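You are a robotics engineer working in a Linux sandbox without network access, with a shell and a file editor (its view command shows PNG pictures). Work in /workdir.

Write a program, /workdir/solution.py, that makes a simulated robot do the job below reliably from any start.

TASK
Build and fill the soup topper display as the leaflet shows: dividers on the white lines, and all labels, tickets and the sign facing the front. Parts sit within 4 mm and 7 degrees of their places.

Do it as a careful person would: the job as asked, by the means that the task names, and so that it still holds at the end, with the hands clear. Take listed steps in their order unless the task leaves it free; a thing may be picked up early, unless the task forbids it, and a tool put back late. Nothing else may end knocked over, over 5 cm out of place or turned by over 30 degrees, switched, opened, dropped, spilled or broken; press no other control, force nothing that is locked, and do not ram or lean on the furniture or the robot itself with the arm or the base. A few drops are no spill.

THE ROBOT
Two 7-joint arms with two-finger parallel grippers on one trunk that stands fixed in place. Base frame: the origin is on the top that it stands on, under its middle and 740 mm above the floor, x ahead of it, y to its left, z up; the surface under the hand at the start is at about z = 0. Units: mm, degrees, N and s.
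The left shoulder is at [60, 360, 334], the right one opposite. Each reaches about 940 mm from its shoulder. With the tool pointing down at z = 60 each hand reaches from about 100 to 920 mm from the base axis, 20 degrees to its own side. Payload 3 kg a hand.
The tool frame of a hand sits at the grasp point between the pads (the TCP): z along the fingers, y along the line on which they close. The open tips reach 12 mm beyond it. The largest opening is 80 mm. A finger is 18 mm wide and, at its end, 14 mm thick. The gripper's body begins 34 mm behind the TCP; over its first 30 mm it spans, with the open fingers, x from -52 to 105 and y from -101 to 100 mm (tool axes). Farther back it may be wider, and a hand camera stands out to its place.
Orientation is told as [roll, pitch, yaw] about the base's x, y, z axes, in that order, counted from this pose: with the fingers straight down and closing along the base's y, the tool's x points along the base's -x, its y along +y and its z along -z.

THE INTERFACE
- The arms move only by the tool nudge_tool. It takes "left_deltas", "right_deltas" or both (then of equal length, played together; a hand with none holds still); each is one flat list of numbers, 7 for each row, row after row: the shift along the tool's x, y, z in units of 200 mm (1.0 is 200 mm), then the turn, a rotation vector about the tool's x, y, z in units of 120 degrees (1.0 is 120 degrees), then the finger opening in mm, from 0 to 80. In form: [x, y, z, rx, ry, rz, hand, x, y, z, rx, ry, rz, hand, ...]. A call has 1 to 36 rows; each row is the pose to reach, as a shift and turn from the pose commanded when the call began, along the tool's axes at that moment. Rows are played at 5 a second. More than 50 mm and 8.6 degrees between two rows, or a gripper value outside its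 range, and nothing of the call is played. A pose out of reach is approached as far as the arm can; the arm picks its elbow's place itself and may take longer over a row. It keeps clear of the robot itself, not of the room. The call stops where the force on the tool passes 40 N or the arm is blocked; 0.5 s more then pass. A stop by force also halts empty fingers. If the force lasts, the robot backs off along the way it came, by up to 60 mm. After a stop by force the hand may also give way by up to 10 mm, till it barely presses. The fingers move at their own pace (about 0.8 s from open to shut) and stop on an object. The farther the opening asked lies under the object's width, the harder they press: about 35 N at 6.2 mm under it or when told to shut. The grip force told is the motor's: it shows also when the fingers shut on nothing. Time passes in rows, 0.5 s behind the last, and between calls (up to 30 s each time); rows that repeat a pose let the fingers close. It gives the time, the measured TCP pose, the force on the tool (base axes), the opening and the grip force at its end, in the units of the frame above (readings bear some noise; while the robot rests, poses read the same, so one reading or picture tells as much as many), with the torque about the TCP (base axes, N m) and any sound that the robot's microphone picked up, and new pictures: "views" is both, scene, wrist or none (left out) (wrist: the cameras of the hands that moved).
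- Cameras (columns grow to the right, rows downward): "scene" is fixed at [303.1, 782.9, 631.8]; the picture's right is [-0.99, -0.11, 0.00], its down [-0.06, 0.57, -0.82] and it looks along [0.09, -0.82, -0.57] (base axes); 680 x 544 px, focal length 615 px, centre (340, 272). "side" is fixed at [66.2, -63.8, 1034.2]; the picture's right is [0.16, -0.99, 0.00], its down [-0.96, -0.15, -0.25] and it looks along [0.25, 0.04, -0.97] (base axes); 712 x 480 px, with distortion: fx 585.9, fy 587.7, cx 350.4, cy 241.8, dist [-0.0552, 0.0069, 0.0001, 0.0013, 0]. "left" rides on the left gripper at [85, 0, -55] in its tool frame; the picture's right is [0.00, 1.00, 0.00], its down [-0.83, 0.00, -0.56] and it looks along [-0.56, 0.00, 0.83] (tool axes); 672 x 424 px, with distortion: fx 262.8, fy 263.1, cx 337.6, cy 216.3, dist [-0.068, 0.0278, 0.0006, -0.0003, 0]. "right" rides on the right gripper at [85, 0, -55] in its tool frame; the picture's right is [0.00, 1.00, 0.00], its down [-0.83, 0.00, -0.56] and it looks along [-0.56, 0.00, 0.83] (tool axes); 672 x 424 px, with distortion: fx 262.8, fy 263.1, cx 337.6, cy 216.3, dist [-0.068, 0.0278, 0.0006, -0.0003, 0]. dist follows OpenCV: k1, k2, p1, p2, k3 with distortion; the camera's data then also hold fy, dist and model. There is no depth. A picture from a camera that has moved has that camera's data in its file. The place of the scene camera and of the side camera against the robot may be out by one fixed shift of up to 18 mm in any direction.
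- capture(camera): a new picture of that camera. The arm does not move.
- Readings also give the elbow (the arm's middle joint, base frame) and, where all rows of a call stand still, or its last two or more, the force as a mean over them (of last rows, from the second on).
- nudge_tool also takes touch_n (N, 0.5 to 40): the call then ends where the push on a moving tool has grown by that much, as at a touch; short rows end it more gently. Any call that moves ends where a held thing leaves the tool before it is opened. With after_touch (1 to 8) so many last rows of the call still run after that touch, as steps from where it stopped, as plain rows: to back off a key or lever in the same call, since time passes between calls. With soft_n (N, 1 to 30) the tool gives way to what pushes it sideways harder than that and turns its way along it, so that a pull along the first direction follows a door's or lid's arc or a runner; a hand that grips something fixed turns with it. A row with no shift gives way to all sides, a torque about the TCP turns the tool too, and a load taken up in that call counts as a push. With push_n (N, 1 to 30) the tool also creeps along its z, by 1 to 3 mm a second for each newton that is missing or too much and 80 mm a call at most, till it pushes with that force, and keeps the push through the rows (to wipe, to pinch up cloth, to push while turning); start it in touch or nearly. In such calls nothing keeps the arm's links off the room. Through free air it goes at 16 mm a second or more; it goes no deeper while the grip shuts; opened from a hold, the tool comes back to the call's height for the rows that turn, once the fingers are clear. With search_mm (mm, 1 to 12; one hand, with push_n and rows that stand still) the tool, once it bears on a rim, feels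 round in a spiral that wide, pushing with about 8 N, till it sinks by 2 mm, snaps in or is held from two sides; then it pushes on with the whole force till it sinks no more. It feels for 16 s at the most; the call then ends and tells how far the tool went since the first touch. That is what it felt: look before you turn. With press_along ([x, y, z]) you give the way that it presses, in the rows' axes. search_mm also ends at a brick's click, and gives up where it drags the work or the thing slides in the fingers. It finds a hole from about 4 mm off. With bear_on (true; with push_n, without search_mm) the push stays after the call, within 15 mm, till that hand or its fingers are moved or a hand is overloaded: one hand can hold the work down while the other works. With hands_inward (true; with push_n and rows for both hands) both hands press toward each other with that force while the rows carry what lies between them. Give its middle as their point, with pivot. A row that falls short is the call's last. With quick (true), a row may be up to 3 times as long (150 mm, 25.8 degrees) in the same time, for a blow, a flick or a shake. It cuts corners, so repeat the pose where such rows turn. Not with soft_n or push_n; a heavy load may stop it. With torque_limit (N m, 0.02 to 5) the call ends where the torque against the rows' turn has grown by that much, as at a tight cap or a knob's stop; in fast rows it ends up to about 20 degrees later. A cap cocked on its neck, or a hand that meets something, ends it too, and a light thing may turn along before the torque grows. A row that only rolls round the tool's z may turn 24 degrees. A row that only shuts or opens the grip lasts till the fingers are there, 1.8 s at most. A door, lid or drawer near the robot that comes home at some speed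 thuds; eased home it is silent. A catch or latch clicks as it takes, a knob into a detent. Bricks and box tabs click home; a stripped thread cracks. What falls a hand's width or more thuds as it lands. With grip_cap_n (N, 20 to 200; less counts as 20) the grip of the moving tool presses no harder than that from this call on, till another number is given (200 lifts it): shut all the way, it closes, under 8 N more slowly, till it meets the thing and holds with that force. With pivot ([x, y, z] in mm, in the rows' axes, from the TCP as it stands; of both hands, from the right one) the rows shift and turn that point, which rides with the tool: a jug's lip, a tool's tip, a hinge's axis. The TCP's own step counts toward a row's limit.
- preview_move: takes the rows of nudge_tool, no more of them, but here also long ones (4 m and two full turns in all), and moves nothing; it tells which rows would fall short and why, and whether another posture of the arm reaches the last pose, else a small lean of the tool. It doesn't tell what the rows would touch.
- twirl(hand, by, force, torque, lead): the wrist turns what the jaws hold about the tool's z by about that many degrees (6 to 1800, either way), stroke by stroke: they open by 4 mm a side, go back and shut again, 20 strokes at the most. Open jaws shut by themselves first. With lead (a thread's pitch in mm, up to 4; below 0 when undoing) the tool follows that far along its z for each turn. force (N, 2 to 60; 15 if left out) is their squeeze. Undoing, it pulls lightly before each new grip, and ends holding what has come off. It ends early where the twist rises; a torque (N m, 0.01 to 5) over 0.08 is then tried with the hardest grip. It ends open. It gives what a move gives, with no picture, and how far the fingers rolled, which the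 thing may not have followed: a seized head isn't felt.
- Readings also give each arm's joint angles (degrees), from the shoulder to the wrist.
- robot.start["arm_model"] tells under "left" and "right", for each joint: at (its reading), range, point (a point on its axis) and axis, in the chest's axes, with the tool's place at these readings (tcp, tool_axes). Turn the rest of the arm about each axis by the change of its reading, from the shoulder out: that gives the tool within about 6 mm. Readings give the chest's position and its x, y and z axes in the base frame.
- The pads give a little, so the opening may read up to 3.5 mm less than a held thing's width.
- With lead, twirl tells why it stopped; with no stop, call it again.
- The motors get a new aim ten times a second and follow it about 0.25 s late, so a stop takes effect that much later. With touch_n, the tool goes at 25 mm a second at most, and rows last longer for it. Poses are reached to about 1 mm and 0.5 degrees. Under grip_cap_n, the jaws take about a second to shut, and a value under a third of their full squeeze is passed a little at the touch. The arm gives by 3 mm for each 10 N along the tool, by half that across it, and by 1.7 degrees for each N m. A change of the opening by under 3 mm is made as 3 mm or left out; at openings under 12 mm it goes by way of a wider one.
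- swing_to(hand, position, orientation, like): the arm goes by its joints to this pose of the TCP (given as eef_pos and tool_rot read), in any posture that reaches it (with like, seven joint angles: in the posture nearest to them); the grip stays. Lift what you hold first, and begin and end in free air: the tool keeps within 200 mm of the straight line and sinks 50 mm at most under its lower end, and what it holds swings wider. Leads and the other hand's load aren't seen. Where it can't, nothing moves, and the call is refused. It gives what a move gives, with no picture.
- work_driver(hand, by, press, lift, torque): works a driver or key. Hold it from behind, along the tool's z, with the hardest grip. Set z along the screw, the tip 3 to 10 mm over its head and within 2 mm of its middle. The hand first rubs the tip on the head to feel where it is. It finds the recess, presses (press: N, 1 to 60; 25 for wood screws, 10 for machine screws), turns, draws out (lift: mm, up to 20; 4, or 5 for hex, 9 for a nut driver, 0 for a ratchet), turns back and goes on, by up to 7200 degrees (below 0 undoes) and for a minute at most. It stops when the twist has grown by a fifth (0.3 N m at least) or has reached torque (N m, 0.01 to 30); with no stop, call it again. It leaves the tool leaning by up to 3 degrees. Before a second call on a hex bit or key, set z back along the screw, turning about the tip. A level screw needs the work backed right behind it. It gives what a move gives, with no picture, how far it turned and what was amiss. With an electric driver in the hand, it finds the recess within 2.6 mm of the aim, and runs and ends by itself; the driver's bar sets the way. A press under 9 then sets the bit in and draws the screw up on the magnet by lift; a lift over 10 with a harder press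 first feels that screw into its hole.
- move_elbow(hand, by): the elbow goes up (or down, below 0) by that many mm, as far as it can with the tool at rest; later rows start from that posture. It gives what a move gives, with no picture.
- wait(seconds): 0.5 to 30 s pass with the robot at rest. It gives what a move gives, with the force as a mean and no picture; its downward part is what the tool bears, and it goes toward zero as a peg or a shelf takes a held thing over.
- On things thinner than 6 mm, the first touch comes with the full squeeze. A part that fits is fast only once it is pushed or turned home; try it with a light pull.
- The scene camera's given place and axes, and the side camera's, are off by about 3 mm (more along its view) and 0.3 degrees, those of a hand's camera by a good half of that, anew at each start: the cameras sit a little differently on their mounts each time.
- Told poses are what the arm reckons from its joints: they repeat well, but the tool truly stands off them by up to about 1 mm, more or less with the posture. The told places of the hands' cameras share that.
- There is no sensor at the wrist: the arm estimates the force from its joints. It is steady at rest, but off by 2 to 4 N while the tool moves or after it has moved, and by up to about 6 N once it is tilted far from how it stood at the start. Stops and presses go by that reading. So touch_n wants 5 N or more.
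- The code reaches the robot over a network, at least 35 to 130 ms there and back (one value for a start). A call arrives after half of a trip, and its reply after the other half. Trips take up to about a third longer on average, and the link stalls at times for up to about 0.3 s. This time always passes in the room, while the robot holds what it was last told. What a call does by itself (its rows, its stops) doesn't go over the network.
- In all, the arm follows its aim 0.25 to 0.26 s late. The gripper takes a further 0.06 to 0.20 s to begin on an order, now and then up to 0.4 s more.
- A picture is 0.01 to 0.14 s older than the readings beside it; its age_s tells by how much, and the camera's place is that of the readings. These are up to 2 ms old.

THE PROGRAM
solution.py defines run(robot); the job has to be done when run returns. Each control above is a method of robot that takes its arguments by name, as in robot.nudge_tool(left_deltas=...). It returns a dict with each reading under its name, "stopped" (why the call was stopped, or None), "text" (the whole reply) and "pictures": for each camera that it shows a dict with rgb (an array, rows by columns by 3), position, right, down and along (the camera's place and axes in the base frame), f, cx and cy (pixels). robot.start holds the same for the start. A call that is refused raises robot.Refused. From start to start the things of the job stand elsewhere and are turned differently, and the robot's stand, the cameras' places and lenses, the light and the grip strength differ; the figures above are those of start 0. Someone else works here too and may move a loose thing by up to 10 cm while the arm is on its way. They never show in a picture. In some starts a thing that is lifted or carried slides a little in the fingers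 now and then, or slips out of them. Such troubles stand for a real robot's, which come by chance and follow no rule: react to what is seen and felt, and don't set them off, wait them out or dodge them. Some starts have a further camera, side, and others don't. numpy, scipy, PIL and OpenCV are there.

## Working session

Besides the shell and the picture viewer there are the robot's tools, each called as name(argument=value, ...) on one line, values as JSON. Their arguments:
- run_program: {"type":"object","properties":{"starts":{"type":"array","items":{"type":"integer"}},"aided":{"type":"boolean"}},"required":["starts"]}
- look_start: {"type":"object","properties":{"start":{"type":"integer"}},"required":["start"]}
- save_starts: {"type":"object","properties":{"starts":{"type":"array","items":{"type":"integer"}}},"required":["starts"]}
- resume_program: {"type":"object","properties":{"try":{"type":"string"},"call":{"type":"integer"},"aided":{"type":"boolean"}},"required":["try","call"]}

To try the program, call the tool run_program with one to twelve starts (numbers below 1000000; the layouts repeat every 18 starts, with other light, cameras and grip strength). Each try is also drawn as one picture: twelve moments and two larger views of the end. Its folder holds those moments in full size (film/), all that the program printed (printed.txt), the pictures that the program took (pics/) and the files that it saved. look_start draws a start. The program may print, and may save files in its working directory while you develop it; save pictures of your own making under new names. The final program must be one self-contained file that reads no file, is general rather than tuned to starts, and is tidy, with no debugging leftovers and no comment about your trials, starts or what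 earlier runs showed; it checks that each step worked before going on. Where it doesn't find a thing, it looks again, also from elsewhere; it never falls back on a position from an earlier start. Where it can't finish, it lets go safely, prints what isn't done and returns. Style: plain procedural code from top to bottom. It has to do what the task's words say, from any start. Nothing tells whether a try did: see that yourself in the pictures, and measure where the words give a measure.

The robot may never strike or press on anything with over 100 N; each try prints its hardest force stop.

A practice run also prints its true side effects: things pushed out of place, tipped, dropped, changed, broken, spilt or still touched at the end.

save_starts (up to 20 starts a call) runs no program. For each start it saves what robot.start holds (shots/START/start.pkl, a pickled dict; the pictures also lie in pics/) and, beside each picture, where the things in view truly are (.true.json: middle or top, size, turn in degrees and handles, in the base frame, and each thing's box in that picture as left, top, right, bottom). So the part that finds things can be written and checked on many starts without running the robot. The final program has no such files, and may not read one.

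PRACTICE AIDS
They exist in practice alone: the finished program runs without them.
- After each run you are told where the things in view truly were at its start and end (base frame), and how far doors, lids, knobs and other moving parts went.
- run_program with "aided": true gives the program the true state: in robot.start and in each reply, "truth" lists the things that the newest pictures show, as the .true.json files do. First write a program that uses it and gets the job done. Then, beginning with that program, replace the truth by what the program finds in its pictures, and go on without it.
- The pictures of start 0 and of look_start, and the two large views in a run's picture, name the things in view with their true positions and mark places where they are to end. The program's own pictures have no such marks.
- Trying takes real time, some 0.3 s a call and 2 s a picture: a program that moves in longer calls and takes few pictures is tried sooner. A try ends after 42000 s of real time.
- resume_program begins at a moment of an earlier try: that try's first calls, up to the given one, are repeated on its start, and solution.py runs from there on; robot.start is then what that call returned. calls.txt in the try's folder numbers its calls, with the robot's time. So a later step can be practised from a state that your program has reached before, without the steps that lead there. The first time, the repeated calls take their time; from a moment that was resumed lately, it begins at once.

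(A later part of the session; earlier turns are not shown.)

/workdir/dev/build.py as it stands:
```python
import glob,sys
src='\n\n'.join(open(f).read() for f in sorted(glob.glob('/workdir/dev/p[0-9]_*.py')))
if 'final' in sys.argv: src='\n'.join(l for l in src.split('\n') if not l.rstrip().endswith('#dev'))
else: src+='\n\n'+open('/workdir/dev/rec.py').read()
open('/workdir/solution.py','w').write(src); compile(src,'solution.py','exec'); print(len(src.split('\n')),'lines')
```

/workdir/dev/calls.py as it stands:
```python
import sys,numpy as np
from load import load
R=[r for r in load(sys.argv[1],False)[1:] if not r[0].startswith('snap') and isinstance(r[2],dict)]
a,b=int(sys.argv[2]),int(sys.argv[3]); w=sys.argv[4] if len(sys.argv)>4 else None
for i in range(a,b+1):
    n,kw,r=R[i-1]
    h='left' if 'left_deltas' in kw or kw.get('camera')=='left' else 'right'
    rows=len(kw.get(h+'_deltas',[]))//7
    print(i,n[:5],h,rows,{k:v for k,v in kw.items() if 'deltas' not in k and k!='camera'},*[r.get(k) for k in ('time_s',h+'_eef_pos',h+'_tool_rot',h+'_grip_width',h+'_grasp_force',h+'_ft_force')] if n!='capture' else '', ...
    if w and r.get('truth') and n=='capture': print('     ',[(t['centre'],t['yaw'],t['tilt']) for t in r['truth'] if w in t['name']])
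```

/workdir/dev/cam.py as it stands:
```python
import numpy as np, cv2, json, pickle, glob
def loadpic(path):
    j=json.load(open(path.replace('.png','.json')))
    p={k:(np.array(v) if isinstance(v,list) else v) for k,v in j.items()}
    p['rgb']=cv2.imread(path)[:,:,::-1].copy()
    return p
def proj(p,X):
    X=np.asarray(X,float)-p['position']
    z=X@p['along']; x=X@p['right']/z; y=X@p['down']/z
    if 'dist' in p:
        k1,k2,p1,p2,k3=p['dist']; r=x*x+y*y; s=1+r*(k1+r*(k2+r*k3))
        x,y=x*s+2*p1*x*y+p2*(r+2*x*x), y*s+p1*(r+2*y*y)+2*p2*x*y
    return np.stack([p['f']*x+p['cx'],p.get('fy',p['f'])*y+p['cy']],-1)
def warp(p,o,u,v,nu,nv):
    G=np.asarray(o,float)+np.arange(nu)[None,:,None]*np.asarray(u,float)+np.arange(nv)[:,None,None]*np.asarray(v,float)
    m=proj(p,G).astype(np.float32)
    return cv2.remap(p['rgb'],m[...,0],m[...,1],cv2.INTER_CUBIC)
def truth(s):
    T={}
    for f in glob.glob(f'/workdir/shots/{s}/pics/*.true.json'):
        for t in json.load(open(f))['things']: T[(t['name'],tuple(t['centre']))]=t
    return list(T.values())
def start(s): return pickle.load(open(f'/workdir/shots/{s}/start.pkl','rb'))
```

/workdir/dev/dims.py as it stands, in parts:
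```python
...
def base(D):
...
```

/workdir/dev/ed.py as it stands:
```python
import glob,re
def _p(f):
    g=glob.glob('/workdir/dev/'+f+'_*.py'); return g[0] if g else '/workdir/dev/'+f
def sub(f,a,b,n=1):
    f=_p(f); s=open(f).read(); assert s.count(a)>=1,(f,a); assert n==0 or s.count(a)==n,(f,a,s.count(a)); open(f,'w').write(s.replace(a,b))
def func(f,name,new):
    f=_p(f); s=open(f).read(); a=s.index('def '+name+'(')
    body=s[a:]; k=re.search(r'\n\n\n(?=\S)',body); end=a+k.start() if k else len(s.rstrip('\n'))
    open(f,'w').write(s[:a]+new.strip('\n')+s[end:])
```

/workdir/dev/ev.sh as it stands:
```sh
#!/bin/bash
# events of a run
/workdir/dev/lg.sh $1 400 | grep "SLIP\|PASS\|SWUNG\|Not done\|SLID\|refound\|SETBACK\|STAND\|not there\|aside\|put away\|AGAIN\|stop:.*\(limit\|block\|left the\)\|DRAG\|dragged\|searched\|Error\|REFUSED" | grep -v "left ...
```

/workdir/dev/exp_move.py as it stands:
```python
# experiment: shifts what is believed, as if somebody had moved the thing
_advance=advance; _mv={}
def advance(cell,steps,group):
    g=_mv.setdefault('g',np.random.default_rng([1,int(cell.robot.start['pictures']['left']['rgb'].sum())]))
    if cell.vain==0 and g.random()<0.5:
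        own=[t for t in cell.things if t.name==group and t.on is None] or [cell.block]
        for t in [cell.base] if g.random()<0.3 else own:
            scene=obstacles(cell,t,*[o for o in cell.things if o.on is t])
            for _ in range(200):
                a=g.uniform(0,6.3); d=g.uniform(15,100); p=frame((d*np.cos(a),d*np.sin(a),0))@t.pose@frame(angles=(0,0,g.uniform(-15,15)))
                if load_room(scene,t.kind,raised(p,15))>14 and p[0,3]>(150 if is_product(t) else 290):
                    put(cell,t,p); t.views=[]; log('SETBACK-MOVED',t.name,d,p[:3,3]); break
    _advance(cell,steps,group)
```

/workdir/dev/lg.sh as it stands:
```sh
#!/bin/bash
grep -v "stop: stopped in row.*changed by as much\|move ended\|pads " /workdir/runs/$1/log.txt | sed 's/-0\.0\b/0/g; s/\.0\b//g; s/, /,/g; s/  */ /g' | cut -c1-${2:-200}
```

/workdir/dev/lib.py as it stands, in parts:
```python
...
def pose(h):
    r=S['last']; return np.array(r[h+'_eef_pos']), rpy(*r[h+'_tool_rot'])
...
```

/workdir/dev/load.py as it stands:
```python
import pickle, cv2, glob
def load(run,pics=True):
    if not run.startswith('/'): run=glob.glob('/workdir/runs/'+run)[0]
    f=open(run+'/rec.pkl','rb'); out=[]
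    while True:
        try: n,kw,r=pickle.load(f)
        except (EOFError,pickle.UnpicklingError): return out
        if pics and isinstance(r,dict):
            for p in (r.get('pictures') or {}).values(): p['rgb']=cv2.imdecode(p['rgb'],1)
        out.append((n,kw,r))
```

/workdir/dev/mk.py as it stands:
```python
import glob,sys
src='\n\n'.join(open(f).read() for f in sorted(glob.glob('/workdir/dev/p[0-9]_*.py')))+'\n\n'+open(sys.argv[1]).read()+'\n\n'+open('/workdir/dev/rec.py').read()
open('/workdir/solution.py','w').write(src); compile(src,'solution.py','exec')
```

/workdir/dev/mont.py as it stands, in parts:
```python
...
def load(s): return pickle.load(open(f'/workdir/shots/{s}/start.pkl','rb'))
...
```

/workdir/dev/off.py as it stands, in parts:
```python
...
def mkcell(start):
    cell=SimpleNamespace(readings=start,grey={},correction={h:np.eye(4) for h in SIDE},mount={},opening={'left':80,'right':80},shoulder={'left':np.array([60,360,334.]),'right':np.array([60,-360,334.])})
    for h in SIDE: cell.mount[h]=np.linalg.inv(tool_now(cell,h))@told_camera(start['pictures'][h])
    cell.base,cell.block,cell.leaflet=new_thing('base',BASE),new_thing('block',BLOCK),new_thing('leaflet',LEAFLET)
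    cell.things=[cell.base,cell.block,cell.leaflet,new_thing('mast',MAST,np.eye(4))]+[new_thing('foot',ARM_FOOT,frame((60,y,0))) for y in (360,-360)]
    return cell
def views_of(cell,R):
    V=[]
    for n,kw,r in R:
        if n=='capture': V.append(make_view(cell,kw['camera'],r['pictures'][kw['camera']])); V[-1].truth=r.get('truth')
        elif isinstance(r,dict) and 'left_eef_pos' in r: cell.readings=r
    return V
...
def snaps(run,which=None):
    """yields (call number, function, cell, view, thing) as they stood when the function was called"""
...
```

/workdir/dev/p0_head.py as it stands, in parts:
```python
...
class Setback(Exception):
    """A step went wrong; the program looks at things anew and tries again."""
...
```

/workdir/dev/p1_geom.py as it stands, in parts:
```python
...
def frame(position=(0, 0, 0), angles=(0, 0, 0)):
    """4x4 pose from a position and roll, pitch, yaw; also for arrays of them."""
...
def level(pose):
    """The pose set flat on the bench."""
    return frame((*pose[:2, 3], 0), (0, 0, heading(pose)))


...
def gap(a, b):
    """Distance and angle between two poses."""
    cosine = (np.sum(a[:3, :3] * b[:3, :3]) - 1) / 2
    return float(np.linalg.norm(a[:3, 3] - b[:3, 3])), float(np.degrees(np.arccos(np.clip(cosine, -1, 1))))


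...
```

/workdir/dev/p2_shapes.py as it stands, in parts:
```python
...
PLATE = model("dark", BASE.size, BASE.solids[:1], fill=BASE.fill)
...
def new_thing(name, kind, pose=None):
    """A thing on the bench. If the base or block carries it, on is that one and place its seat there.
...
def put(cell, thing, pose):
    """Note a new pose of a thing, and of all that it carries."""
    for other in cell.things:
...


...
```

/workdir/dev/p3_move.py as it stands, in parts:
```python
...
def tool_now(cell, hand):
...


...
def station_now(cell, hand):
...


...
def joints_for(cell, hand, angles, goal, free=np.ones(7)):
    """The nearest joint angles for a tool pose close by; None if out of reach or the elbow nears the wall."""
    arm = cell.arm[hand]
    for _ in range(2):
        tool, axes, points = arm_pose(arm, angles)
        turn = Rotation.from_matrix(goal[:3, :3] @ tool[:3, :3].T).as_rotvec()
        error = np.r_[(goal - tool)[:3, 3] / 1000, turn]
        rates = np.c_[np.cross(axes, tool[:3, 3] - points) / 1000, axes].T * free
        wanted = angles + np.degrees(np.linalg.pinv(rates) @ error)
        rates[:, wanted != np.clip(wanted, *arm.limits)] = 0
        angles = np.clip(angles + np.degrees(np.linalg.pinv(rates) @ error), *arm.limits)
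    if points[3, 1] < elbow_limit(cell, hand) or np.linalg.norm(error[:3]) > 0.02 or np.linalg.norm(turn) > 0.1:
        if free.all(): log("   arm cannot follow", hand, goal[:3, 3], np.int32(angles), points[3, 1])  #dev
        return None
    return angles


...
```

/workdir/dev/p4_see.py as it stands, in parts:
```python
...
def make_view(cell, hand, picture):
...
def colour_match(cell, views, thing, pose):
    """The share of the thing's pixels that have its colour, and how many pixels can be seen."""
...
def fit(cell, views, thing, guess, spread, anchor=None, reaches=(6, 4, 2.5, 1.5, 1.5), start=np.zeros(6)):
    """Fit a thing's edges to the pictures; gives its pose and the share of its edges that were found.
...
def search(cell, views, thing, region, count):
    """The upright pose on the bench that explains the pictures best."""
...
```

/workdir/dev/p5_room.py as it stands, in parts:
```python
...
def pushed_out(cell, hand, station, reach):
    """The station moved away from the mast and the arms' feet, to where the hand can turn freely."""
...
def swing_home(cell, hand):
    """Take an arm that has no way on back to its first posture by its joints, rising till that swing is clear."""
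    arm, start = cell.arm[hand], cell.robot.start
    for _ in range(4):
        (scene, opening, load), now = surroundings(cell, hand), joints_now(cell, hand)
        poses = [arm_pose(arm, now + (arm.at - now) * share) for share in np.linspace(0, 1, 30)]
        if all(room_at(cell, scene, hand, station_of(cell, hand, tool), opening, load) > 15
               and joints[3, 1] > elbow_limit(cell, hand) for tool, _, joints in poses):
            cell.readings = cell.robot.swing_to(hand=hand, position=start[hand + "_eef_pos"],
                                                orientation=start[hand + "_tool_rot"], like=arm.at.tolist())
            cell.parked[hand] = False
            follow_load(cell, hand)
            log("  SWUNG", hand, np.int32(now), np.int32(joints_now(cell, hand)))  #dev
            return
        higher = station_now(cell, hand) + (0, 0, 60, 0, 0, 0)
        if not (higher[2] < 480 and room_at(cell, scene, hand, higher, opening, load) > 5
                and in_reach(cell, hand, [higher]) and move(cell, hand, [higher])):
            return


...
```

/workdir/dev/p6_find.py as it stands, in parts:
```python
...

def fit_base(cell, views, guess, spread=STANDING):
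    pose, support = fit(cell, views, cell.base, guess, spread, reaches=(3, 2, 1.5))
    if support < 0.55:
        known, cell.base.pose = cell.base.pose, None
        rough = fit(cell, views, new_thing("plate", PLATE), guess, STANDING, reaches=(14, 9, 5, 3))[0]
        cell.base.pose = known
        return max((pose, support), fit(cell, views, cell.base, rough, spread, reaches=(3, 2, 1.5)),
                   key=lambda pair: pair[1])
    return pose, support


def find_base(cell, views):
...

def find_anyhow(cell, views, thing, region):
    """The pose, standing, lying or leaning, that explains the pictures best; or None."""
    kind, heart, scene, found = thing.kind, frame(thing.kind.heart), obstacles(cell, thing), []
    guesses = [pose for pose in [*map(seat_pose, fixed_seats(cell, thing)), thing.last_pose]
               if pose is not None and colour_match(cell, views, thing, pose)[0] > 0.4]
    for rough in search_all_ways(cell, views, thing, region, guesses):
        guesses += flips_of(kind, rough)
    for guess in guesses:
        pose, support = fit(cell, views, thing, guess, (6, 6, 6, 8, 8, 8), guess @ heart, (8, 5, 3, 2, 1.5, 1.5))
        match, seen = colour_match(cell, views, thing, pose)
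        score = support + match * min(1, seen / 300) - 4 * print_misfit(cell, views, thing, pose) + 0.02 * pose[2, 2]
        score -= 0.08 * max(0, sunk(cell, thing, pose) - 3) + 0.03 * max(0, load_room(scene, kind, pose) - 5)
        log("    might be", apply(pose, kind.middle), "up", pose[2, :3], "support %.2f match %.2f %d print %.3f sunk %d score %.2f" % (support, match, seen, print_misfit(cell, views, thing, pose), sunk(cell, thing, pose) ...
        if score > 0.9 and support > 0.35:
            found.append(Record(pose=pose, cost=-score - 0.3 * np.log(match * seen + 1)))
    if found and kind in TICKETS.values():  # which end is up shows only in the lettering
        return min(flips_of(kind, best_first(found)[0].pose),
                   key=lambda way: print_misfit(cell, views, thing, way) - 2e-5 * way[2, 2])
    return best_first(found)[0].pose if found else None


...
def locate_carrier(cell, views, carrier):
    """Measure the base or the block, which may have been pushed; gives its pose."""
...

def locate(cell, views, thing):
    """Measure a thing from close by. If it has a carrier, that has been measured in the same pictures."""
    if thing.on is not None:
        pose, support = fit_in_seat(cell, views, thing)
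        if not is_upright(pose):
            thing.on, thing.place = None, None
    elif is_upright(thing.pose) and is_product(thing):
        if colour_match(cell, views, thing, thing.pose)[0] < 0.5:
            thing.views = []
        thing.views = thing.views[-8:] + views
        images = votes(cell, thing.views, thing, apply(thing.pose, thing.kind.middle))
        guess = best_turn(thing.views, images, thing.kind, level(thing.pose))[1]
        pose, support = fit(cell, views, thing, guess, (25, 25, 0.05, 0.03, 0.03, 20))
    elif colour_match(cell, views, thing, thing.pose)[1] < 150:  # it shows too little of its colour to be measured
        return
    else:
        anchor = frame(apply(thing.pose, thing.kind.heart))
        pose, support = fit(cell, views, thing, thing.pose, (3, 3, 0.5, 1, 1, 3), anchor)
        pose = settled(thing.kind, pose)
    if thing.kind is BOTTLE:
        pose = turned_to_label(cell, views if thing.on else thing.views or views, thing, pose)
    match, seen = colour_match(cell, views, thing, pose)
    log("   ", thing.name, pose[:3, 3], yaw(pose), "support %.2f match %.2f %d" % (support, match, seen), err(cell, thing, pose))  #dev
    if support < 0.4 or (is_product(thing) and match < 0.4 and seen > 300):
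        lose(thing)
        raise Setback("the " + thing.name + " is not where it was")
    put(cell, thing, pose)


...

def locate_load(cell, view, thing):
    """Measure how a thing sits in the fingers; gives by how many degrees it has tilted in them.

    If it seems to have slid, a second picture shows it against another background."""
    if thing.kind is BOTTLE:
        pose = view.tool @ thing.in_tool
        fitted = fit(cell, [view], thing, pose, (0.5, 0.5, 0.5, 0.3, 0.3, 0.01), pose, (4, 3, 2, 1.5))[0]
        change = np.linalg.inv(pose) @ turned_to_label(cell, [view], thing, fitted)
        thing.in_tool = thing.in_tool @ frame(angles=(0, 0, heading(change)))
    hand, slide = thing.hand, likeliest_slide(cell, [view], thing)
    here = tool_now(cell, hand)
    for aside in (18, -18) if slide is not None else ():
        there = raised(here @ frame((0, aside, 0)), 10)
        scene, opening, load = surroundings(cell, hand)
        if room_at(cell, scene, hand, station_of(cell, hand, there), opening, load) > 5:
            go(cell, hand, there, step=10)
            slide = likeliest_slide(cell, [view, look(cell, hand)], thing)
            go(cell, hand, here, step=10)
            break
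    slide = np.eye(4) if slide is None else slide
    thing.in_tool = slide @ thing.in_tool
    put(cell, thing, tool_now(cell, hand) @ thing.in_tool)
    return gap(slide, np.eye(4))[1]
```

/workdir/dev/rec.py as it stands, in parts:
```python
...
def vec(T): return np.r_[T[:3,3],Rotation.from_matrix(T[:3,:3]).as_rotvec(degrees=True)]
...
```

```bash
cd /workdir && dev/lg.sh 030_start12 230 | awk -F'[][]' '$2>=307' | grep -v "might be" | uniq | head -32;  dev/lg.sh 030_start12 230 | tail -5; python3 dev/calls.py 030_start12 326 340 | cut -c1-200
```

```text
[307] base [418.6,9,-0.7] 0 support 0.96 swell -0.05
[307] base [418.7,7.6,-0.7] 0 support 0.89 swell -0.04
[307] SETBACK-MOVED block 63.9 [437.1,252.4,-0.3]
[307] STEP green ticket [-79,-54] 454.6 
[307] try green ticket right [344.9,285.8,44.7,0,0,70.1] [339.6,-46.3,46.2,-0.1,0.1,90] width 3 cost 14.4 room 3.9
[308] unwound [38,9,19,131,-21,43,114] [56,8,1,131,-17,42,111] [55,8,2,131,-18,42,111] room 30
[312] block [439.7,263.5,-0.1] -13.7 support 0.41 swell -0.50
[312] green ticket [344.3,285.4,9.6] -13.9 support 0.04 match 0.00 595 ERR [61.8,-15.8,-0.4] 0.1 tilt 1.5/0
[312] SETBACK the green ticket is not where it was
[315] unwound [46,37,24,87,-17,58,5] [65,35,0,87,0,57,-3] [64,35,1,87,-1,57,-3] room 30
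[326] unwound [41,42,31,86,-23,47,-180] [65,37,0,87,2,45,-195] [62,38,4,87,0,45,-194] room 30
[329] block [437.7,263.5,1.4] -13.8 support 0.33 swell -0.99
[329] SETBACK the block is not where it was
[329] arm cannot follow right [453.4,255,190] [59,45,-6,70,15,71,-131] -131
[329] SETBACK there is no clear way for the right hand
[331] arm cannot follow right [473.2,285.2,310.3] [96,61,-27,28,11,105,-149] -108.3
[331] arm cannot follow right [453.7,254.8,250.3] [59,41,-6,68,14,77,-129] -159.2
[331] SETBACK there is no clear way for the right hand
[331] arm cannot follow right [453.7,254.8,250.3] [59,41,-6,68,14,77,-129] -159.2
[331] SETBACK there is no clear way for the right hand
[331] arm cannot follow right [473.2,285.2,310.3] [96,61,-27,28,11,105,-149] -108.3
[331] arm cannot follow right [453.7,254.8,250.3] [59,41,-6,68,14,77,-129] -159.2
[331] SETBACK there is no clear way for the right hand
[331] arm cannot follow right [453.7,254.8,250.3] [59,41,-6,68,14,77,-129] -159.2
[331] SETBACK there is no clear way for the right hand
[331] arm cannot follow right [473.2,285.2,310.3] [96,61,-27,28,11,105,-149] -108.3
[331] arm cannot follow right [453.7,254.8,250.3] [59,41,-6,68,14,77,-129] -159.2
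[331] SETBACK there is no clear way for the right hand
[331] arm cannot follow right [453.7,254.8,250.3] [59,41,-6,68,14,77,-129] -159.2
[331] SETBACK there is no clear way for the right hand
[331] arm cannot follow right [473.2,285.2,310.3] [96,61,-27,28,11,105,-149] -108.3
[331] arm cannot follow right [453.7,254.8,250.3] [59,41,-6,68,14,77,-129] -159.2
[331] arm cannot follow right [453.7,254.8,250.3] [59,41,-6,68,14,77,-129] -159.2
[331] arm cannot follow right [453.7,254.8,250.3] [59,41,-6,68,14,77,-129] -159.2
[331] arm cannot follow right [453.7,254.8,250.3] [59,41,-6,68,14,77,-129] -159.2
[331] arm cannot follow right [453.7,254.8,250.3] [59,41,-6,68,14,77,-129] -159.2
[331] cpu 39.9
326 swing right 0 {'hand': 'right', 'position': [352.8, 322.4, 190.1], 'orientation': [-0.4, 10.1, -100.2], 'like': [65.55397169558738, 37.99648598725849, 0.9999999999999994, 87.1876587517082, 2.93421
327 previ right 8 {} None None None None None None 
328 nudge right 15 {} 484.9 [473.1, 285.7, 189.4] [0.0, -11.7, 179.9] 15.6 0.0 [-1.6, -0.3, 0.7] 
329 captu right 0 {} 
330 previ right 1 {} None None None None None None 
331 nudge right 3 {} 486.5 [473.2, 285.2, 250.3] [0.0, -11.7, 179.9] 15.6 0.0 [-1.5, -1.3, 0.3] Traceback (most recent call last):
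  File "/workdir/dev/calls.py", line 6, in <module>
    n,kw,r=R[i-1]
           ~^^^^^
IndexError: list index out of range
```

```bash
cd /workdir && for w in block base; do cat runs/02[5-9]*/log.txt | grep "  $w \[" | sed 's/.*support \(....\).*/\1/' | python3 -c "
import sys,numpy as np; a=np.array([float(x) for x in sys.stdin]); print('$w',len(a),np.percentile(a,[0,0.3,1,3,10,50]))"; done
cat > dev/t72.py <<'E'
from off import *
import collections
g=np.random.default_rng(0); C=collections.defaultdict(collections.Counter); S=collections.defaultdict(list)
_fb=fit_base
import off
last=[0]
def log(*a):
    if 'support' in a: last[0]=float(a[-1].split()[0])
off.log=log
for run in sys.argv[1:]:
  for k,(n,name,cell,view,thing) in enumerate(snaps(run)):
    if name=='find_anyhow' or k%2: continue
    c=cell.base if name=='locate_load' else thing.on
    if c is None or np.linalg.norm((view.tool-c.pose)[:2,3])>250: continue
    true=c.pose.copy(); kind=c.name+('-inspect' if len(cell.views)>1 else '')
    for d in (8,12,18,25,40,70):
        a=g.choice([0,1.57,3.14,-1.57])+g.normal()*0.3*(g.random()<.7)
        put(cell,c,frame((d*np.cos(a),d*np.sin(a),0))@true)
        try:
            p=locate_carrier(cell,[view],c); r='ok' if gap(p,true)[0]<3 else 'FALSE'
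            if r=='FALSE': S[kind].append((last[0],int(gap(p,true)[0])))
        except Setback: r='lost'
        C[kind][r]+=1; put(cell,c,true)
for k in C: print(k,dict(C[k]),sorted(S[k])[::-1][:14])
E
cd dev; sed -i "s/if 'support' in a:/if any(isinstance(x,str) and x=='support' for x in a):/" t72.py; export OMP_NUM_THREADS=1; python3 t72.py 029_start72 & python3 t72.py 029_start42; wait
```

```text
block 306 [0.62   0.6383 0.681  0.73   0.79   0.99  ]
base 1710 [0.57 0.6  0.65 0.69 0.76 0.87]
block {'ok': 2, 'FALSE': 3, 'lost': 7} [(0.71, 11), (0.68, 17), (0.6, 11)]
base {'ok': 32, 'lost': 84, 'FALSE': 16} [(0.6, 11), (0.55, 11), (0.51, 12), (0.51, 11), (0.5, 12), (0.48, 24), (0.47, 71), (0.45, 11), (0.44, 12), (0.44, 11), (0.43, 24), (0.43, 24), (0.43, 23), (0.43, 11)]
base-inspect {'ok': 5, 'lost': 13} []
block {'ok': 5, 'FALSE': 7, 'lost': 18} [(0.75, 10), (0.75, 10), (0.68, 18), (0.67, 12), (0.63, 31), (0.42, 40), (0.4, 9)]
base {'ok': 19, 'lost': 71, 'FALSE': 12} [(0.61, 11), (0.54, 24), (0.54, 12), (0.53, 11), (0.52, 24), (0.52, 23), (0.47, 36), (0.47, 12), (0.47, 12), (0.45, 48), (0.45, 24), (0.43, 12)]
base-inspect {'ok': 8, 'lost': 16} []
```

```bash
cd /workdir/dev && python3 - <<'E'
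from ed import *
func('p6','locate_carrier','''
def fit_carrier(cell, views, carrier, guess):
    if carrier is cell.base:
        return fit_base(cell, views, level(guess), (10, 10, 0.5, 0.1, 0.1, 5))
    return fit(cell, views, carrier, level(guess), (10, 10, 0.3, 0.03, 0.03, 5))


def locate_carrier(cell, views, carrier):
    """Measure the base or the block, which may have been pushed; gives its pose.

    A push along one of its sides leaves many edges in place, so a poor fit is compared with those beside it."""
    pose, support = fit_carrier(cell, views, carrier, carrier.pose)
    if support < 0.78:
        beside = [pose @ frame(axis * shift) for axis in np.eye(3)[:2] for shift in (-24, -12, 12, 24)]
        best = max((fit_carrier(cell, views, carrier, guess) for guess in beside), key=lambda pair: pair[1])
        if best[1] > support + 0.08:
            pose, support = best
    log("   ", carrier.name, pose[:3, 3], round(yaw(pose), 2), "support", "%.2f swell %.2f" % (support, fit.swell))  #dev
    if support < 0.52:
        carrier.pose = None
        raise Setback("the " + carrier.name + " is not where it was")
    put(cell, carrier, pose)
    return pose
''')
sub('p3','''    arm = cell.arm[hand]
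    for _ in range(2):
''','''    arm, stretched = cell.arm[hand], angles[3] < 55
    for _ in range(5 if stretched else 2):
''')
sub('p5','''        higher = station_now(cell, hand) + (0, 0, 60, 0, 0, 0)
''','''        higher = pushed_out(cell, hand, station_now(cell, hand) + (0, 0, 60, 0, 0, 0), 250)
''')
E
export OMP_NUM_THREADS=1; python3 t72.py 029_start72 & python3 t72.py 029_start42; wait; cat ../runs/02[0-9]*/log.txt | grep "  \(base\|block\) \[" | sed 's/.*support \(....\).*/\1/' | sort -n | head -20 | tr '\n' ' '
```

```text
block {'ok': 20, 'FALSE': 4, 'lost': 6} [(0.89, 26), (0.57, 30), (0.56, 29), (0.55, 74)]
base {'ok': 59, 'lost': 41, 'FALSE': 2} [(0.63, 11), (0.53, 11)]
base-inspect {'ok': 14, 'lost': 10} []
block {'ok': 7, 'FALSE': 3, 'lost': 2} [(0.66, 11), (0.62, 26), (0.53, 40)]
base {'ok': 83, 'lost': 47, 'FALSE': 2} [(0.95, 71), (0.6, 11)]
base-inspect {'ok': 7, 'lost': 11} []
0.57 0.59 0.59 0.59 0.59 0.59 0.59 0.59 0.59 0.59 0.60 0.60 0.61 0.62 0.62 0.62 0.62 0.62 0.62 0.62 
```

```bash
cd /workdir && sed -i 's/raised(p,15))>14/raised(p,15))>8/; s/g.random()<0.3 else own/g.random()<0.55 else own/' dev/exp_move.py && python3 dev/mk.py dev/exp_move.py
```

```text
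(no output)
```

run_program(starts=[12,1,8,10], aided=true)

```text
start 12: the program ran to its end; ended at 1248 s after 769 calls; force stops 0; side effects: none; picture: runs/031_start12/film.png
truly, at the start (base frame, mm): lane divider middle [374.0, 336.0, 29.0], turned -103.0 degrees; lane divider middle [365.0, 295.0, 29.0], turned -103.0 degrees; lane divider middle [355.0, 255.0, 29.0], turned -103.0 degrees; lane divider middle [345.0, 214.0, 29.0], turned -103.0 degrees; header sign middle [457.0, 252.0, 83.0], turned -103.0 degrees; herb salt carton middle [430.0, -139.0, 31.0], turned -145.0 degrees; herb salt carton middle [317.0, -165.0, 31.0], turned 18.0 degrees; green price ticket middle [264.0, 298.0, 30.0], turned -103.0 degrees; crouton carton middle [235.0, -347.0, 46.0], turned -105.0 degrees; crouton carton middle [455.0, -278.0, 46.0], turned -158.0 degrees; yellow price ticket middle [279.0, 359.0, 30.0], turned -103.0 degrees; chili oil bottle middle [412.0, -381.0, 53.0], turned -140.0 degrees; chili oil bottle middle [661.0, -313.0, 53.0], turned -36.0 degrees; red price ticket middle [250.0, 237.0, 30.0], turned -103.0 degrees; leaflet middle [668.0, 16.0, 133.0], turned -88.0 degrees; display base middle [418.0, 8.0, 20.0], turned -90.0 degrees
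truly, at the end (base frame, mm): lane divider middle [418.0, 32.0, 31.0], turned -90.0 degrees; lane divider middle [417.0, -28.0, 31.0], turned -90.0 degrees; lane divider middle [417.0, -64.0, 31.0], turned -90.0 degrees; lane divider middle [418.0, 80.0, 31.0], turned -90.0 degrees; header sign middle [493.0, 8.0, 85.0], turned -90.0 degrees; herb salt carton middle [439.0, -46.0, 43.0], turned -90.0 degrees; herb salt carton middle [396.0, -45.0, 43.0], turned -90.0 degrees; green price ticket middle [339.0, -46.0, 32.0], turned -89.0 degrees; crouton carton middle [396.0, 2.0, 58.0], turned -90.0 degrees; crouton carton middle [440.0, 2.0, 58.0], turned -90.0 degrees; yellow price ticket middle [339.0, 2.0, 32.0], turned -90.0 degrees; chili oil bottle middle [397.0, 57.0, 65.0], turned -89.0 degrees; chili oil bottle middle [439.0, 57.0, 65.0], turned -89.0 degrees; red price ticket middle [339.0, 56.0, 32.0], turned -90.0 degrees; drying board middle [298.0, 800.0, 20.0], turned -90.0 degrees

start 1: the program ran to its end; ended at 1855 s after 1218 calls; force stops 0; side effects: none; picture: runs/031_start1/film.png
truly, at the start (base frame, mm): lane divider middle [363.0, 312.0, 29.0], turned -95.0 degrees; lane divider middle [359.0, 270.0, 29.0], turned -95.0 degrees; lane divider middle [355.0, 228.0, 29.0], turned -95.0 degrees; lane divider middle [351.0, 186.0, 29.0], turned -95.0 degrees; header sign middle [457.0, 240.0, 83.0], turned -95.0 degrees; herb salt carton middle [257.0, -46.0, 31.0], turned 2.0 degrees; herb salt carton middle [459.0, -130.0, 31.0], turned 4.0 degrees; green price ticket middle [259.0, 258.0, 30.0], turned -95.0 degrees; crouton carton middle [362.0, -148.0, 46.0], turned 70.0 degrees; crouton carton middle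 [459.0, -331.0, 46.0], turned -45.0 degrees; yellow price ticket middle [265.0, 321.0, 30.0], turned -95.0 degrees; chili oil bottle middle [460.0, -203.0, 53.0], turned 155.0 degrees; chili oil bottle middle [555.0, -295.0, 53.0], turned -112.0 degrees; red price ticket middle [253.0, 195.0, 30.0], turned -95.0 degrees; leaflet middle [645.0, -5.0, 133.0], turned -96.0 degrees; display base middle [418.0, 8.0, 20.0], turned -90.0 degrees
truly, at the end (base frame, mm): lane divider middle [418.0, -28.0, 31.0], turned -90.0 degrees; lane divider middle [418.0, -63.0, 31.0], turned -90.0 degrees; lane divider middle [418.0, 32.0, 31.0], turned -90.0 degrees; lane divider middle [418.0, 81.0, 31.0], turned -90.0 degrees; header sign middle [385.0, -339.0, 3.0], turned 110.0 degrees; herb salt carton middle [440.0, -45.0, 43.0], turned -90.0 degrees; herb salt carton middle [396.0, -44.0, 43.0], turned -90.0 degrees; green price ticket middle [339.0, -45.0, 32.0], turned -90.0 degrees; crouton carton middle [440.0, 4.0, 58.0], turned -90.0 degrees; crouton carton middle [370.0, 1.0, 54.0], turned -90.0 degrees; yellow price ticket middle [338.0, 2.0, 32.0], turned -90.0 degrees; chili oil bottle middle [471.0, 61.0, 54.0], turned -77.0 degrees; chili oil bottle middle [396.0, 57.0, 65.0], turned -89.0 degrees; red price ticket middle [339.0, 56.0, 32.0], turned -90.0 degrees; drying board middle [298.0, 800.0, 20.0], turned -90.0 degrees; cover plate middle [243.0, 840.0, 15.0], turned -90.0 degrees
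Not done: divider, divider, divider, divider, yellow ticket, green ticket, red ticket, herb carton, herb carton, crouton carton, crouton carton, chili bottle, chili bottle, sign (the base or the block is not to be seen)

start 8: the program ran to its end; ended at 2013 s after 1214 calls; force stops 0; side effects: none; picture: runs/031_start8/film.png
truly, at the start (base frame, mm): lane divider middle [347.0, 330.0, 29.0], turned -103.0 degrees; lane divider middle [338.0, 289.0, 29.0], turned -103.0 degrees; lane divider middle [328.0, 248.0, 29.0], turned -103.0 degrees; lane divider middle [319.0, 207.0, 29.0], turned -103.0 degrees; header sign middle [431.0, 245.0, 83.0], turned -103.0 degrees; herb salt carton middle [381.0, -397.0, 31.0], turned -125.0 degrees; herb salt carton middle [529.0, -282.0, 31.0], turned 124.0 degrees; green price ticket middle [237.0, 291.0, 30.0], turned -103.0 degrees; crouton carton middle [340.0, -185.0, 46.0], turned -153.0 degrees; crouton carton middle [256.0, -169.0, 46.0], turned -173.0 degrees; yellow price ticket middle [252.0, 352.0, 30.0], turned -103.0 degrees; chili oil bottle middle [220.0, -383.0, 53.0], turned 93.0 degrees; chili oil bottle middle [193.0, -46.0, 53.0], turned 179.0 degrees; red price ticket middle [223.0, 229.0, 30.0], turned -103.0 degrees; display base middle [418.0, 8.0, 20.0], turned -90.0 degrees; leaflet middle [674.0, 64.0, 133.0], turned -93.0 degrees
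truly, at the end (base frame, mm): lane divider middle [419.0, -65.0, 31.0], turned -90.0 degrees; lane divider middle [417.0, 32.0, 31.0], turned -90.0 degrees; lane divider middle [418.0, -29.0, 31.0], turned -90.0 degrees; lane divider middle [417.0, 79.0, 31.0], turned -90.0 degrees; header sign middle [494.0, 8.0, 85.0], turned -90.0 degrees; herb salt carton middle [397.0, -46.0, 43.0], turned -90.0 degrees; herb salt carton middle [441.0, -46.0, 43.0], turned -90.0 degrees; green price ticket middle [339.0, -47.0, 32.0], turned -90.0 degrees; crouton carton middle [439.0, 2.0, 58.0], turned -90.0 degrees; crouton carton middle [396.0, 3.0, 58.0], turned -90.0 degrees; yellow price ticket middle [338.0, 1.0, 32.0], turned -90.0 degrees; chili oil bottle middle [395.0, 56.0, 65.0], turned -88.0 degrees; chili oil bottle middle [439.0, 56.0, 65.0], turned -89.0 degrees; red price ticket middle [337.0, 55.0, 32.0], turned -90.0 degrees

start 10: the program ran to its end; ended at 1081 s after 677 calls; force stops 0; side effects: none; picture: runs/031_start10/film.png
truly, at the start (base frame, mm): lane divider middle [280.0, 310.0, 29.0], turned -75.0 degrees; lane divider middle [291.0, 270.0, 29.0], turned -75.0 degrees; lane divider middle [302.0, 229.0, 29.0], turned -75.0 degrees; lane divider middle [312.0, 189.0, 29.0], turned -75.0 degrees; header sign middle [393.0, 275.0, 83.0], turned -75.0 degrees; herb salt carton middle [430.0, -320.0, 31.0], turned 39.0 degrees; herb salt carton middle [460.0, -244.0, 31.0], turned -140.0 degrees; green price ticket middle [202.0, 225.0, 30.0], turned -75.0 degrees; crouton carton middle [302.0, -422.0, 46.0], turned -140.0 degrees; crouton carton middle [388.0, -243.0, 46.0], turned 57.0 degrees; yellow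 price ticket middle [185.0, 286.0, 30.0], turned -75.0 degrees; chili oil bottle middle [181.0, -135.0, 53.0], turned -1.0 degrees; chili oil bottle middle [510.0, -355.0, 53.0], turned 77.0 degrees; red price ticket middle [218.0, 164.0, 30.0], turned -75.0 degrees; leaflet middle [608.0, 16.0, 133.0], turned -86.0 degrees; display base middle [368.0, -42.0, 20.0], turned -90.0 degrees
truly, at the end (base frame, mm): lane divider middle [368.0, -114.0, 31.0], turned 90.0 degrees; lane divider middle [367.0, -78.0, 31.0], turned 90.0 degrees; lane divider middle [369.0, -18.0, 31.0], turned -90.0 degrees; lane divider middle [369.0, 30.0, 31.0], turned -90.0 degrees; header sign middle [445.0, -42.0, 85.0], turned -90.0 degrees; herb salt carton middle [389.0, -96.0, 43.0], turned -90.0 degrees; herb salt carton middle [347.0, -95.0, 43.0], turned -90.0 degrees; green price ticket middle [289.0, -96.0, 32.0], turned -90.0 degrees; crouton carton middle [346.0, -50.0, 58.0], turned -90.0 degrees; crouton carton middle [390.0, -49.0, 58.0], turned -90.0 degrees; yellow price ticket middle [288.0, -48.0, 32.0], turned -90.0 degrees; chili oil bottle middle [347.0, 4.0, 65.0], turned -92.0 degrees; chili oil bottle middle [389.0, 4.0, 65.0], turned -91.0 degrees; red price ticket middle [289.0, 6.0, 32.0], turned -90.0 degrees; drying board middle [248.0, 750.0, 20.0], turned -90.0 degrees
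```

```bash
cd /workdir && python3 dev/build.py final && for r in 1 8; do echo "== $r"; dev/ev.sh 031_start$r 110 | grep -v "SLID\|searched\|REFUSED\|left the tool" | head -60; done
```

```text
2489 lines
== 1
[13] SETBACK-MOVED base 22.1 [395.6,12.6,0]
[27] SETBACK the base is not where it was
[66] put away divider [350.7,186.1,9.7] 7
[136] SETBACK-MOVED base 17 [435.6,8,-1.4]
[149] SETBACK the base is not where it was
[187] put away divider [417.7,-63.1,12] 0
[325] SETBACK-MOVED base 18 [420.8,26.1,-1.6]
[350] SETBACK-MOVED base 15.1 [414.9,22.8,-1.5]
[350] aside: crouton carton [361.4,-148.1,0]
[380] not there any more: chili bottle [460.1,-202.3,0] 0.4 1706
[398] refound chili bottle [460.2,-202.7,52.1] up [0,0,1] None ERR [0.2,0.3,-0.9] 0 tilt 0.1/0
[505] SETBACK-MOVED chili bottle 26.5 [565.5,-270.3,0]
[510] SETBACK the chili bottle is not where it was
[528] refound chili bottle [554.9,-294.7,52] up [0,0,1] None ERR [-0.1,0.3,-1] -1.7 tilt 0.1/0
[556] SETBACK-MOVED base 96.5 [323.2,-5,-1.4]
[568] SETBACK the base is not where it was
[603] SETBACK the base or the block is not to be seen
[639] SWUNG right [6,-29,-5,138,16,78,67] [2,-6,2,138,0,48,4]
[672] SETBACK the base or the block is not to be seen
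[706] SWUNG right [0,-29,0,138,19,79,65] [5,-6,0,138,0,48,5]
[739] SETBACK the base or the block is not to be seen
[773] SWUNG right [-1,-29,0,138,19,79,64] [4,-6,0,138,0,48,4]
[806] SETBACK the base or the block is not to be seen
[840] SWUNG right [-1,-29,1,137,19,79,64] [4,-6,0,138,0,48,4]
[873] SETBACK the base or the block is not to be seen
[907] SWUNG right [0,-29,0,138,18,78,65] [3,-6,1,138,0,48,4]
[940] SETBACK the base or the block is not to be seen
[974] SWUNG right [0,-29,0,137,18,79,65] [3,-6,1,138,0,48,5]
[1007] SETBACK the base or the block is not to be seen
[1042] SWUNG right [0,-29,0,138,19,79,64] [5,-6,0,138,0,48,4]
[1075] SETBACK the base or the block is not to be seen
[1109] SWUNG right [0,-29,0,138,19,79,64] [5,-7,0,138,0,48,4]
[1142] SETBACK the base or the block is not to be seen
[1176] SWUNG right [0,-29,0,138,18,79,65] [2,-6,2,138,0,48,4]
[1209] SETBACK the base or the block is not to be seen
== 8
[13] SETBACK-MOVED base 19.4 [435.8,17.7,0]
[56] SLIP divider [337.8,231.4,175.3] 0
[71] refound divider [336.7,251.5,43.8] up [0,-0.3,1] None ERR [-1.3,-10.5,22.8] -0.6 tilt 17.6/119
[71] STAND UP divider
[81] SETBACK the fingers missed the divider
[154] SETBACK the divider is not to be seen
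[155] SWUNG left [-35,-8,3,150,-8,48,-206] [1,-12,5,130,1,61,5]
[217] SETBACK the divider is not to be seen
[233] refound divider [338,261.9,18.7] up [0.1,-0.8,-0.6] None ERR [0,-0.1,-2.3] -0.4 tilt 124.2/119
[233] STAND UP divider
[239] DRAG divider right [338,261.9,37.9,0,0,0] [238,88.7,37.9,0,0,0]
[242] dragged [241,91.1,12.2,0.4,-0.2,0.2] [3.5,5.5,7.7]
[279] refound divider [318.9,225.6,26.6] up [0,-1,0] None ERR [0.9,-0.4,1.6] 76.8 tilt 89.8/90
[287] STAND UP divider
[306] PASS divider right [371.4,-12.2,216.1,32.9,-5.3,8.3] [428.2,11,221.5,-56.7,0.2,0]
[316] put away divider [318,204.8,10.8] 7.1
[389] SETBACK-MOVED block 43.2 [311.6,304.2,-0.4]
[469] SETBACK-MOVED block 66.5 [309.9,283.5,-0.2]
[487] SETBACK the block is not where it was
[489] SETBACK there is no clear way for the right hand
[489] SETBACK there is no clear way for the right hand
[490] SWUNG right [28,62,72,85,-60,76,-52] [-11,-7,32,135,5,50,18]
[552] SETBACK-MOVED base 37.6 [439,38.1,-1.3]
[565] SETBACK the base is not where it was
[604] put away red ticket [266.1,235.8,9.9] 0.1
[691] SETBACK-MOVED base 20.3 [425.6,24.4,-1.5]
[702] SLIP herb carton [387.7,-394.7,123.3] 8.8
[721] refound herb carton [359.2,-438.8,14.1] up [0,1,0] None ERR [-0.8,0.2,0.1] -0.7 tilt 90.7/90
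[721] STAND UP herb carton
[737] PASS herb carton right [408.4,-14.6,288.5,-0.4,56.8,-60.2] [391.6,14.6,310.8,-0.3,-33.2,-59.7]
[747] put away herb carton [555,413.2,0] 34.7
[773] refound herb carton [555.7,411.9,31.4] up [0,0,1] None ERR [0.7,-0.1,0.4] -1 tilt 0.2/0
[781] SETBACK the base is not where it was
[853] SLIP crouton carton [414.1,-46.8,99.3] 23.6
[886] refound crouton carton [396.4,-180.5,26.3] up [0,1,0] None ERR [0.4,0.5,0.3] -0.5 tilt 90/90
[886] STAND UP crouton carton
[925] refound crouton carton [405.8,-211.6,46.4] up [0,0,1] None ERR [-0.2,-0.6,0.4] -0.5 tilt 0.1/0
[989] SETBACK-MOVED chili bottle 73.5 [220.2,-113.9,0]
[989] SETBACK-MOVED chili bottle 98.6 [165.5,-297.8,0]
[994] not there any more: chili bottle [165.5,-297.8,0] 0 1400
[1032] refound chili bottle [220.4,-383,52.4] up [0,0,1] None ERR [0.4,0,-0.6] -1.7 tilt 0.1/0
[1064] SETBACK-MOVED base 18.7 [404.1,16,-1.6]
[1090] SETBACK the base is not where it was
[1125] put away chili bottle [555,463.2,0] 56.2
```

View /workdir/runs/031_start1/film.png

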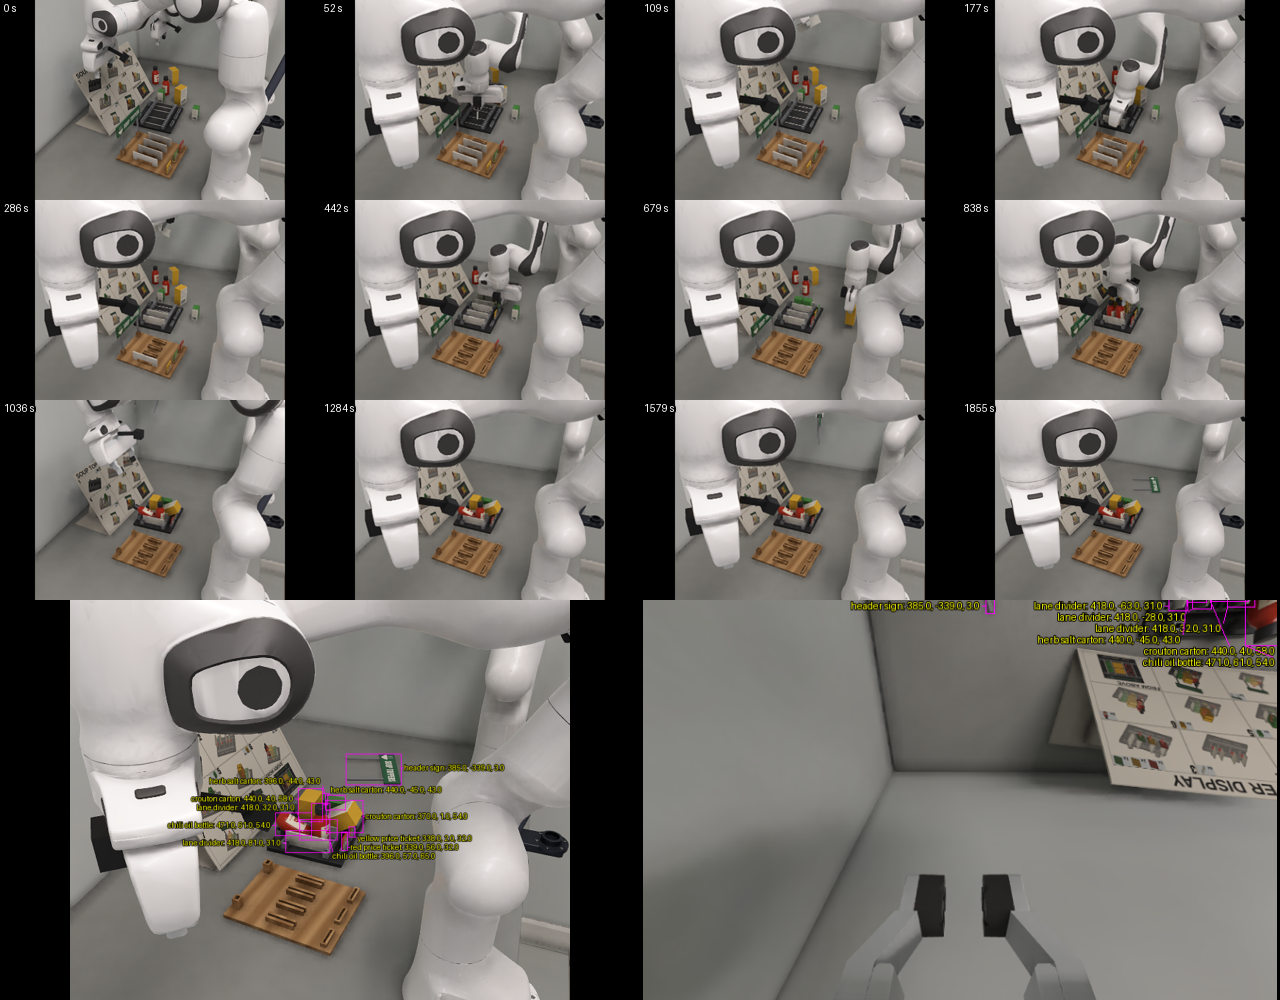

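```bash
cd /workdir/dev && cat > t73.py <<'E'
from off import *
import pickle
for n,name,cell,view,thing in snaps('031_start1'):
    if n>568: break
    last=cell
cell=last; R=load('031_start1'); n=0; V=[]
for name,kw,r in R[1:]:
    if isinstance(r,dict) and not name.startswith('snap'):
        n+=1
        if name=='capture':
            if 568<n<=603: V.append(make_view(cell,kw['camera'],r['pictures'][kw['camera']]))
        elif 'left_eef_pos' in r: cell.readings=r
    if n>603: break
true=frame((418,8.5,0)); plate=new_thing('plate',PLATE)
for t in cell.things:
    if t.hand: t.pose=tool_now(cell,t.hand)@t.in_tool
print(len(V))
for d in [(0,0,0),(-96,-12,0),(60,60,10),(0,-80,-15),(40,0,25),(-50,50,0),(20,90,0)]:
    put(cell,cell.base,frame((*d[:2],0))@true@frame(angles=(0,0,d[2]))); cell.base.pose=None; t=time.time()
    rough = search(cell, V, plate, ((120, 700), (-400, 400)), count=3)
    m=colour_match(cell,V,plate,rough)[0] if rough is not None else 0
    p=find_base(cell,V)
    print(d,'rough',rough is not None and np.round(vec(rough)[[0,1,5]]),'%.2f'%m,'->',p is not None and np.round(vec(p)[[0,1,5]],1),'%.0fs'%(time.time()-t))
E
OMP_NUM_THREADS=1 python3 t73.py
```

```text
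9
(0, 0, 0) rough [439.   6. 180.] 0.78 -> [437.6   8.6   0. ] 7s
(-96, -12, 0) rough [423.   6.   0.] 0.53 -> False 3s
(60, 60, 10) rough [422.   6.  -0.] 0.56 -> False 3s
(0, -80, -15) rough [438.   7.  -3.] 0.57 -> False 2s
(40, 0, 25) rough [423.   7. 180.] 0.70 -> [417.8   8.6  -0. ] 6s
(-50, 50, 0) rough [446.  -2.  89.] 0.58 -> False 2s
(20, 90, 0) rough [425.   6.   0.] 0.59 -> False 2s
```

```bash
cd /workdir/dev && python3 - <<'E'
from ed import *
import re
s=open('p6_find.py').read()
a=s.index('def fit_carrier('); b=s.index('def locate(')
s=s[:a]+'''def locate_carrier(cell, views, carrier):
    """Measure the base or the block, which may have been pushed; gives its pose."""
    pose, support = fit_around(cell, views, carrier, carrier.pose)
    log("   ", carrier.name, pose[:3, 3], round(yaw(pose), 2), "support", "%.2f swell %.2f" % (support, fit.swell))  #dev
    if support < 0.52:
        carrier.pose = None
        raise Setback("the " + carrier.name + " is not where it was")
    put(cell, carrier, pose)
    return pose


'''+s[b:]
open('p6_find.py','w').write(s)
func('p6','find_base','''
def fit_carrier(cell, views, carrier, guess):
    """Fit the base or the block from a guess, with what it carries taken along to there."""
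    known, last = carrier.pose, carrier.last_pose
    put(cell, carrier, guess)
    if carrier is cell.base:
        found = fit_base(cell, views, level(guess), (10, 10, 0.5, 0.1, 0.1, 5))
    else:
        found = fit(cell, views, carrier, level(guess), (10, 10, 0.3, 0.03, 0.03, 5))
    put(cell, carrier, last)
    carrier.pose = known
    return found


def fit_around(cell, views, carrier, guess):
    """As fit_carrier; but a push along a side leaves many edges in place, so a poor fit is tried beside it too."""
    pose, support = fit_carrier(cell, views, carrier, guess)
    if support < 0.78:
        beside = [pose @ frame(axis * shift) for axis in np.eye(3)[:2] for shift in (-24, -12, 12, 24)]
        best = best_fit(fit_carrier(cell, views, carrier, other) for other in beside)
        if best[1] > support + 0.08:
            return best
    return pose, support


def find_base(cell, views):
    plate, last = new_thing("plate", PLATE), cell.base.last_pose
    rough = search(cell, views, plate, ((120, 700), (-400, 400)), count=3)
    if rough is None or colour_match(cell, views, plate, rough)[0] < (0.6 if last is None else 0.3):
        return None
    turns = [rough @ frame(angles=(0, 0, turn)) for turn in (0, 90, 180, 270)]
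    if last is None:
        return level(best_fit(fit_base(cell, views, turn) for turn in turns)[0])
    guesses = last, min(turns, key=lambda turn: gap(turn, last)[1])
    return level(best_fit(fit_around(cell, views, cell.base, guess) for guess in guesses)[0])
''')
sub('p6','''        return max((pose, support), fit(cell, views, cell.base, rough, spread, reaches=(3, 2, 1.5)),
                   key=lambda pair: pair[1])
''','''        return best_fit([(pose, support), fit(cell, views, cell.base, rough, spread, reaches=(3, 2, 1.5))])
''')
sub('p6','''def fit_base(''','''def best_fit(fits):
    return max(fits, key=lambda pair: pair[1])


def fit_base(''')
E
export OMP_NUM_THREADS=1; python3 t73.py & python3 t72.py 029_start42; wait
```

```text
block {'ok': 19, 'FALSE': 5, 'lost': 6} [(0.78, 45), (0.75, 10), (0.75, 10), (0.61, 24), (0.58, 30)]
base {'ok': 65, 'lost': 36, 'FALSE': 1} [(0.63, 11)]
base-inspect {'ok': 19, 'lost': 5} []
9
(0, 0, 0) rough [439.   6. 180.] 0.78 -> [417.7   8.8  -0. ] 18s
(-96, -12, 0) rough [423.   6.   0.] 0.53 -> [417.7   8.7  -0. ] 18s
(60, 60, 10) rough [422.   6.  -0.] 0.56 -> [417.7   8.7  -0. ] 19s
(0, -80, -15) rough [438.   7.  -3.] 0.57 -> [417.7   8.7  -0. ] 20s
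(40, 0, 25) rough [423.   7. 180.] 0.70 -> [417.7   8.7  -0. ] 21s
(-50, 50, 0) rough [446.  -2.  89.] 0.58 -> [417.7   8.9  -0. ] 20s
(20, 90, 0) rough [425.   6.   0.] 0.59 -> [417.6   8.8  -0. ] 17s
```

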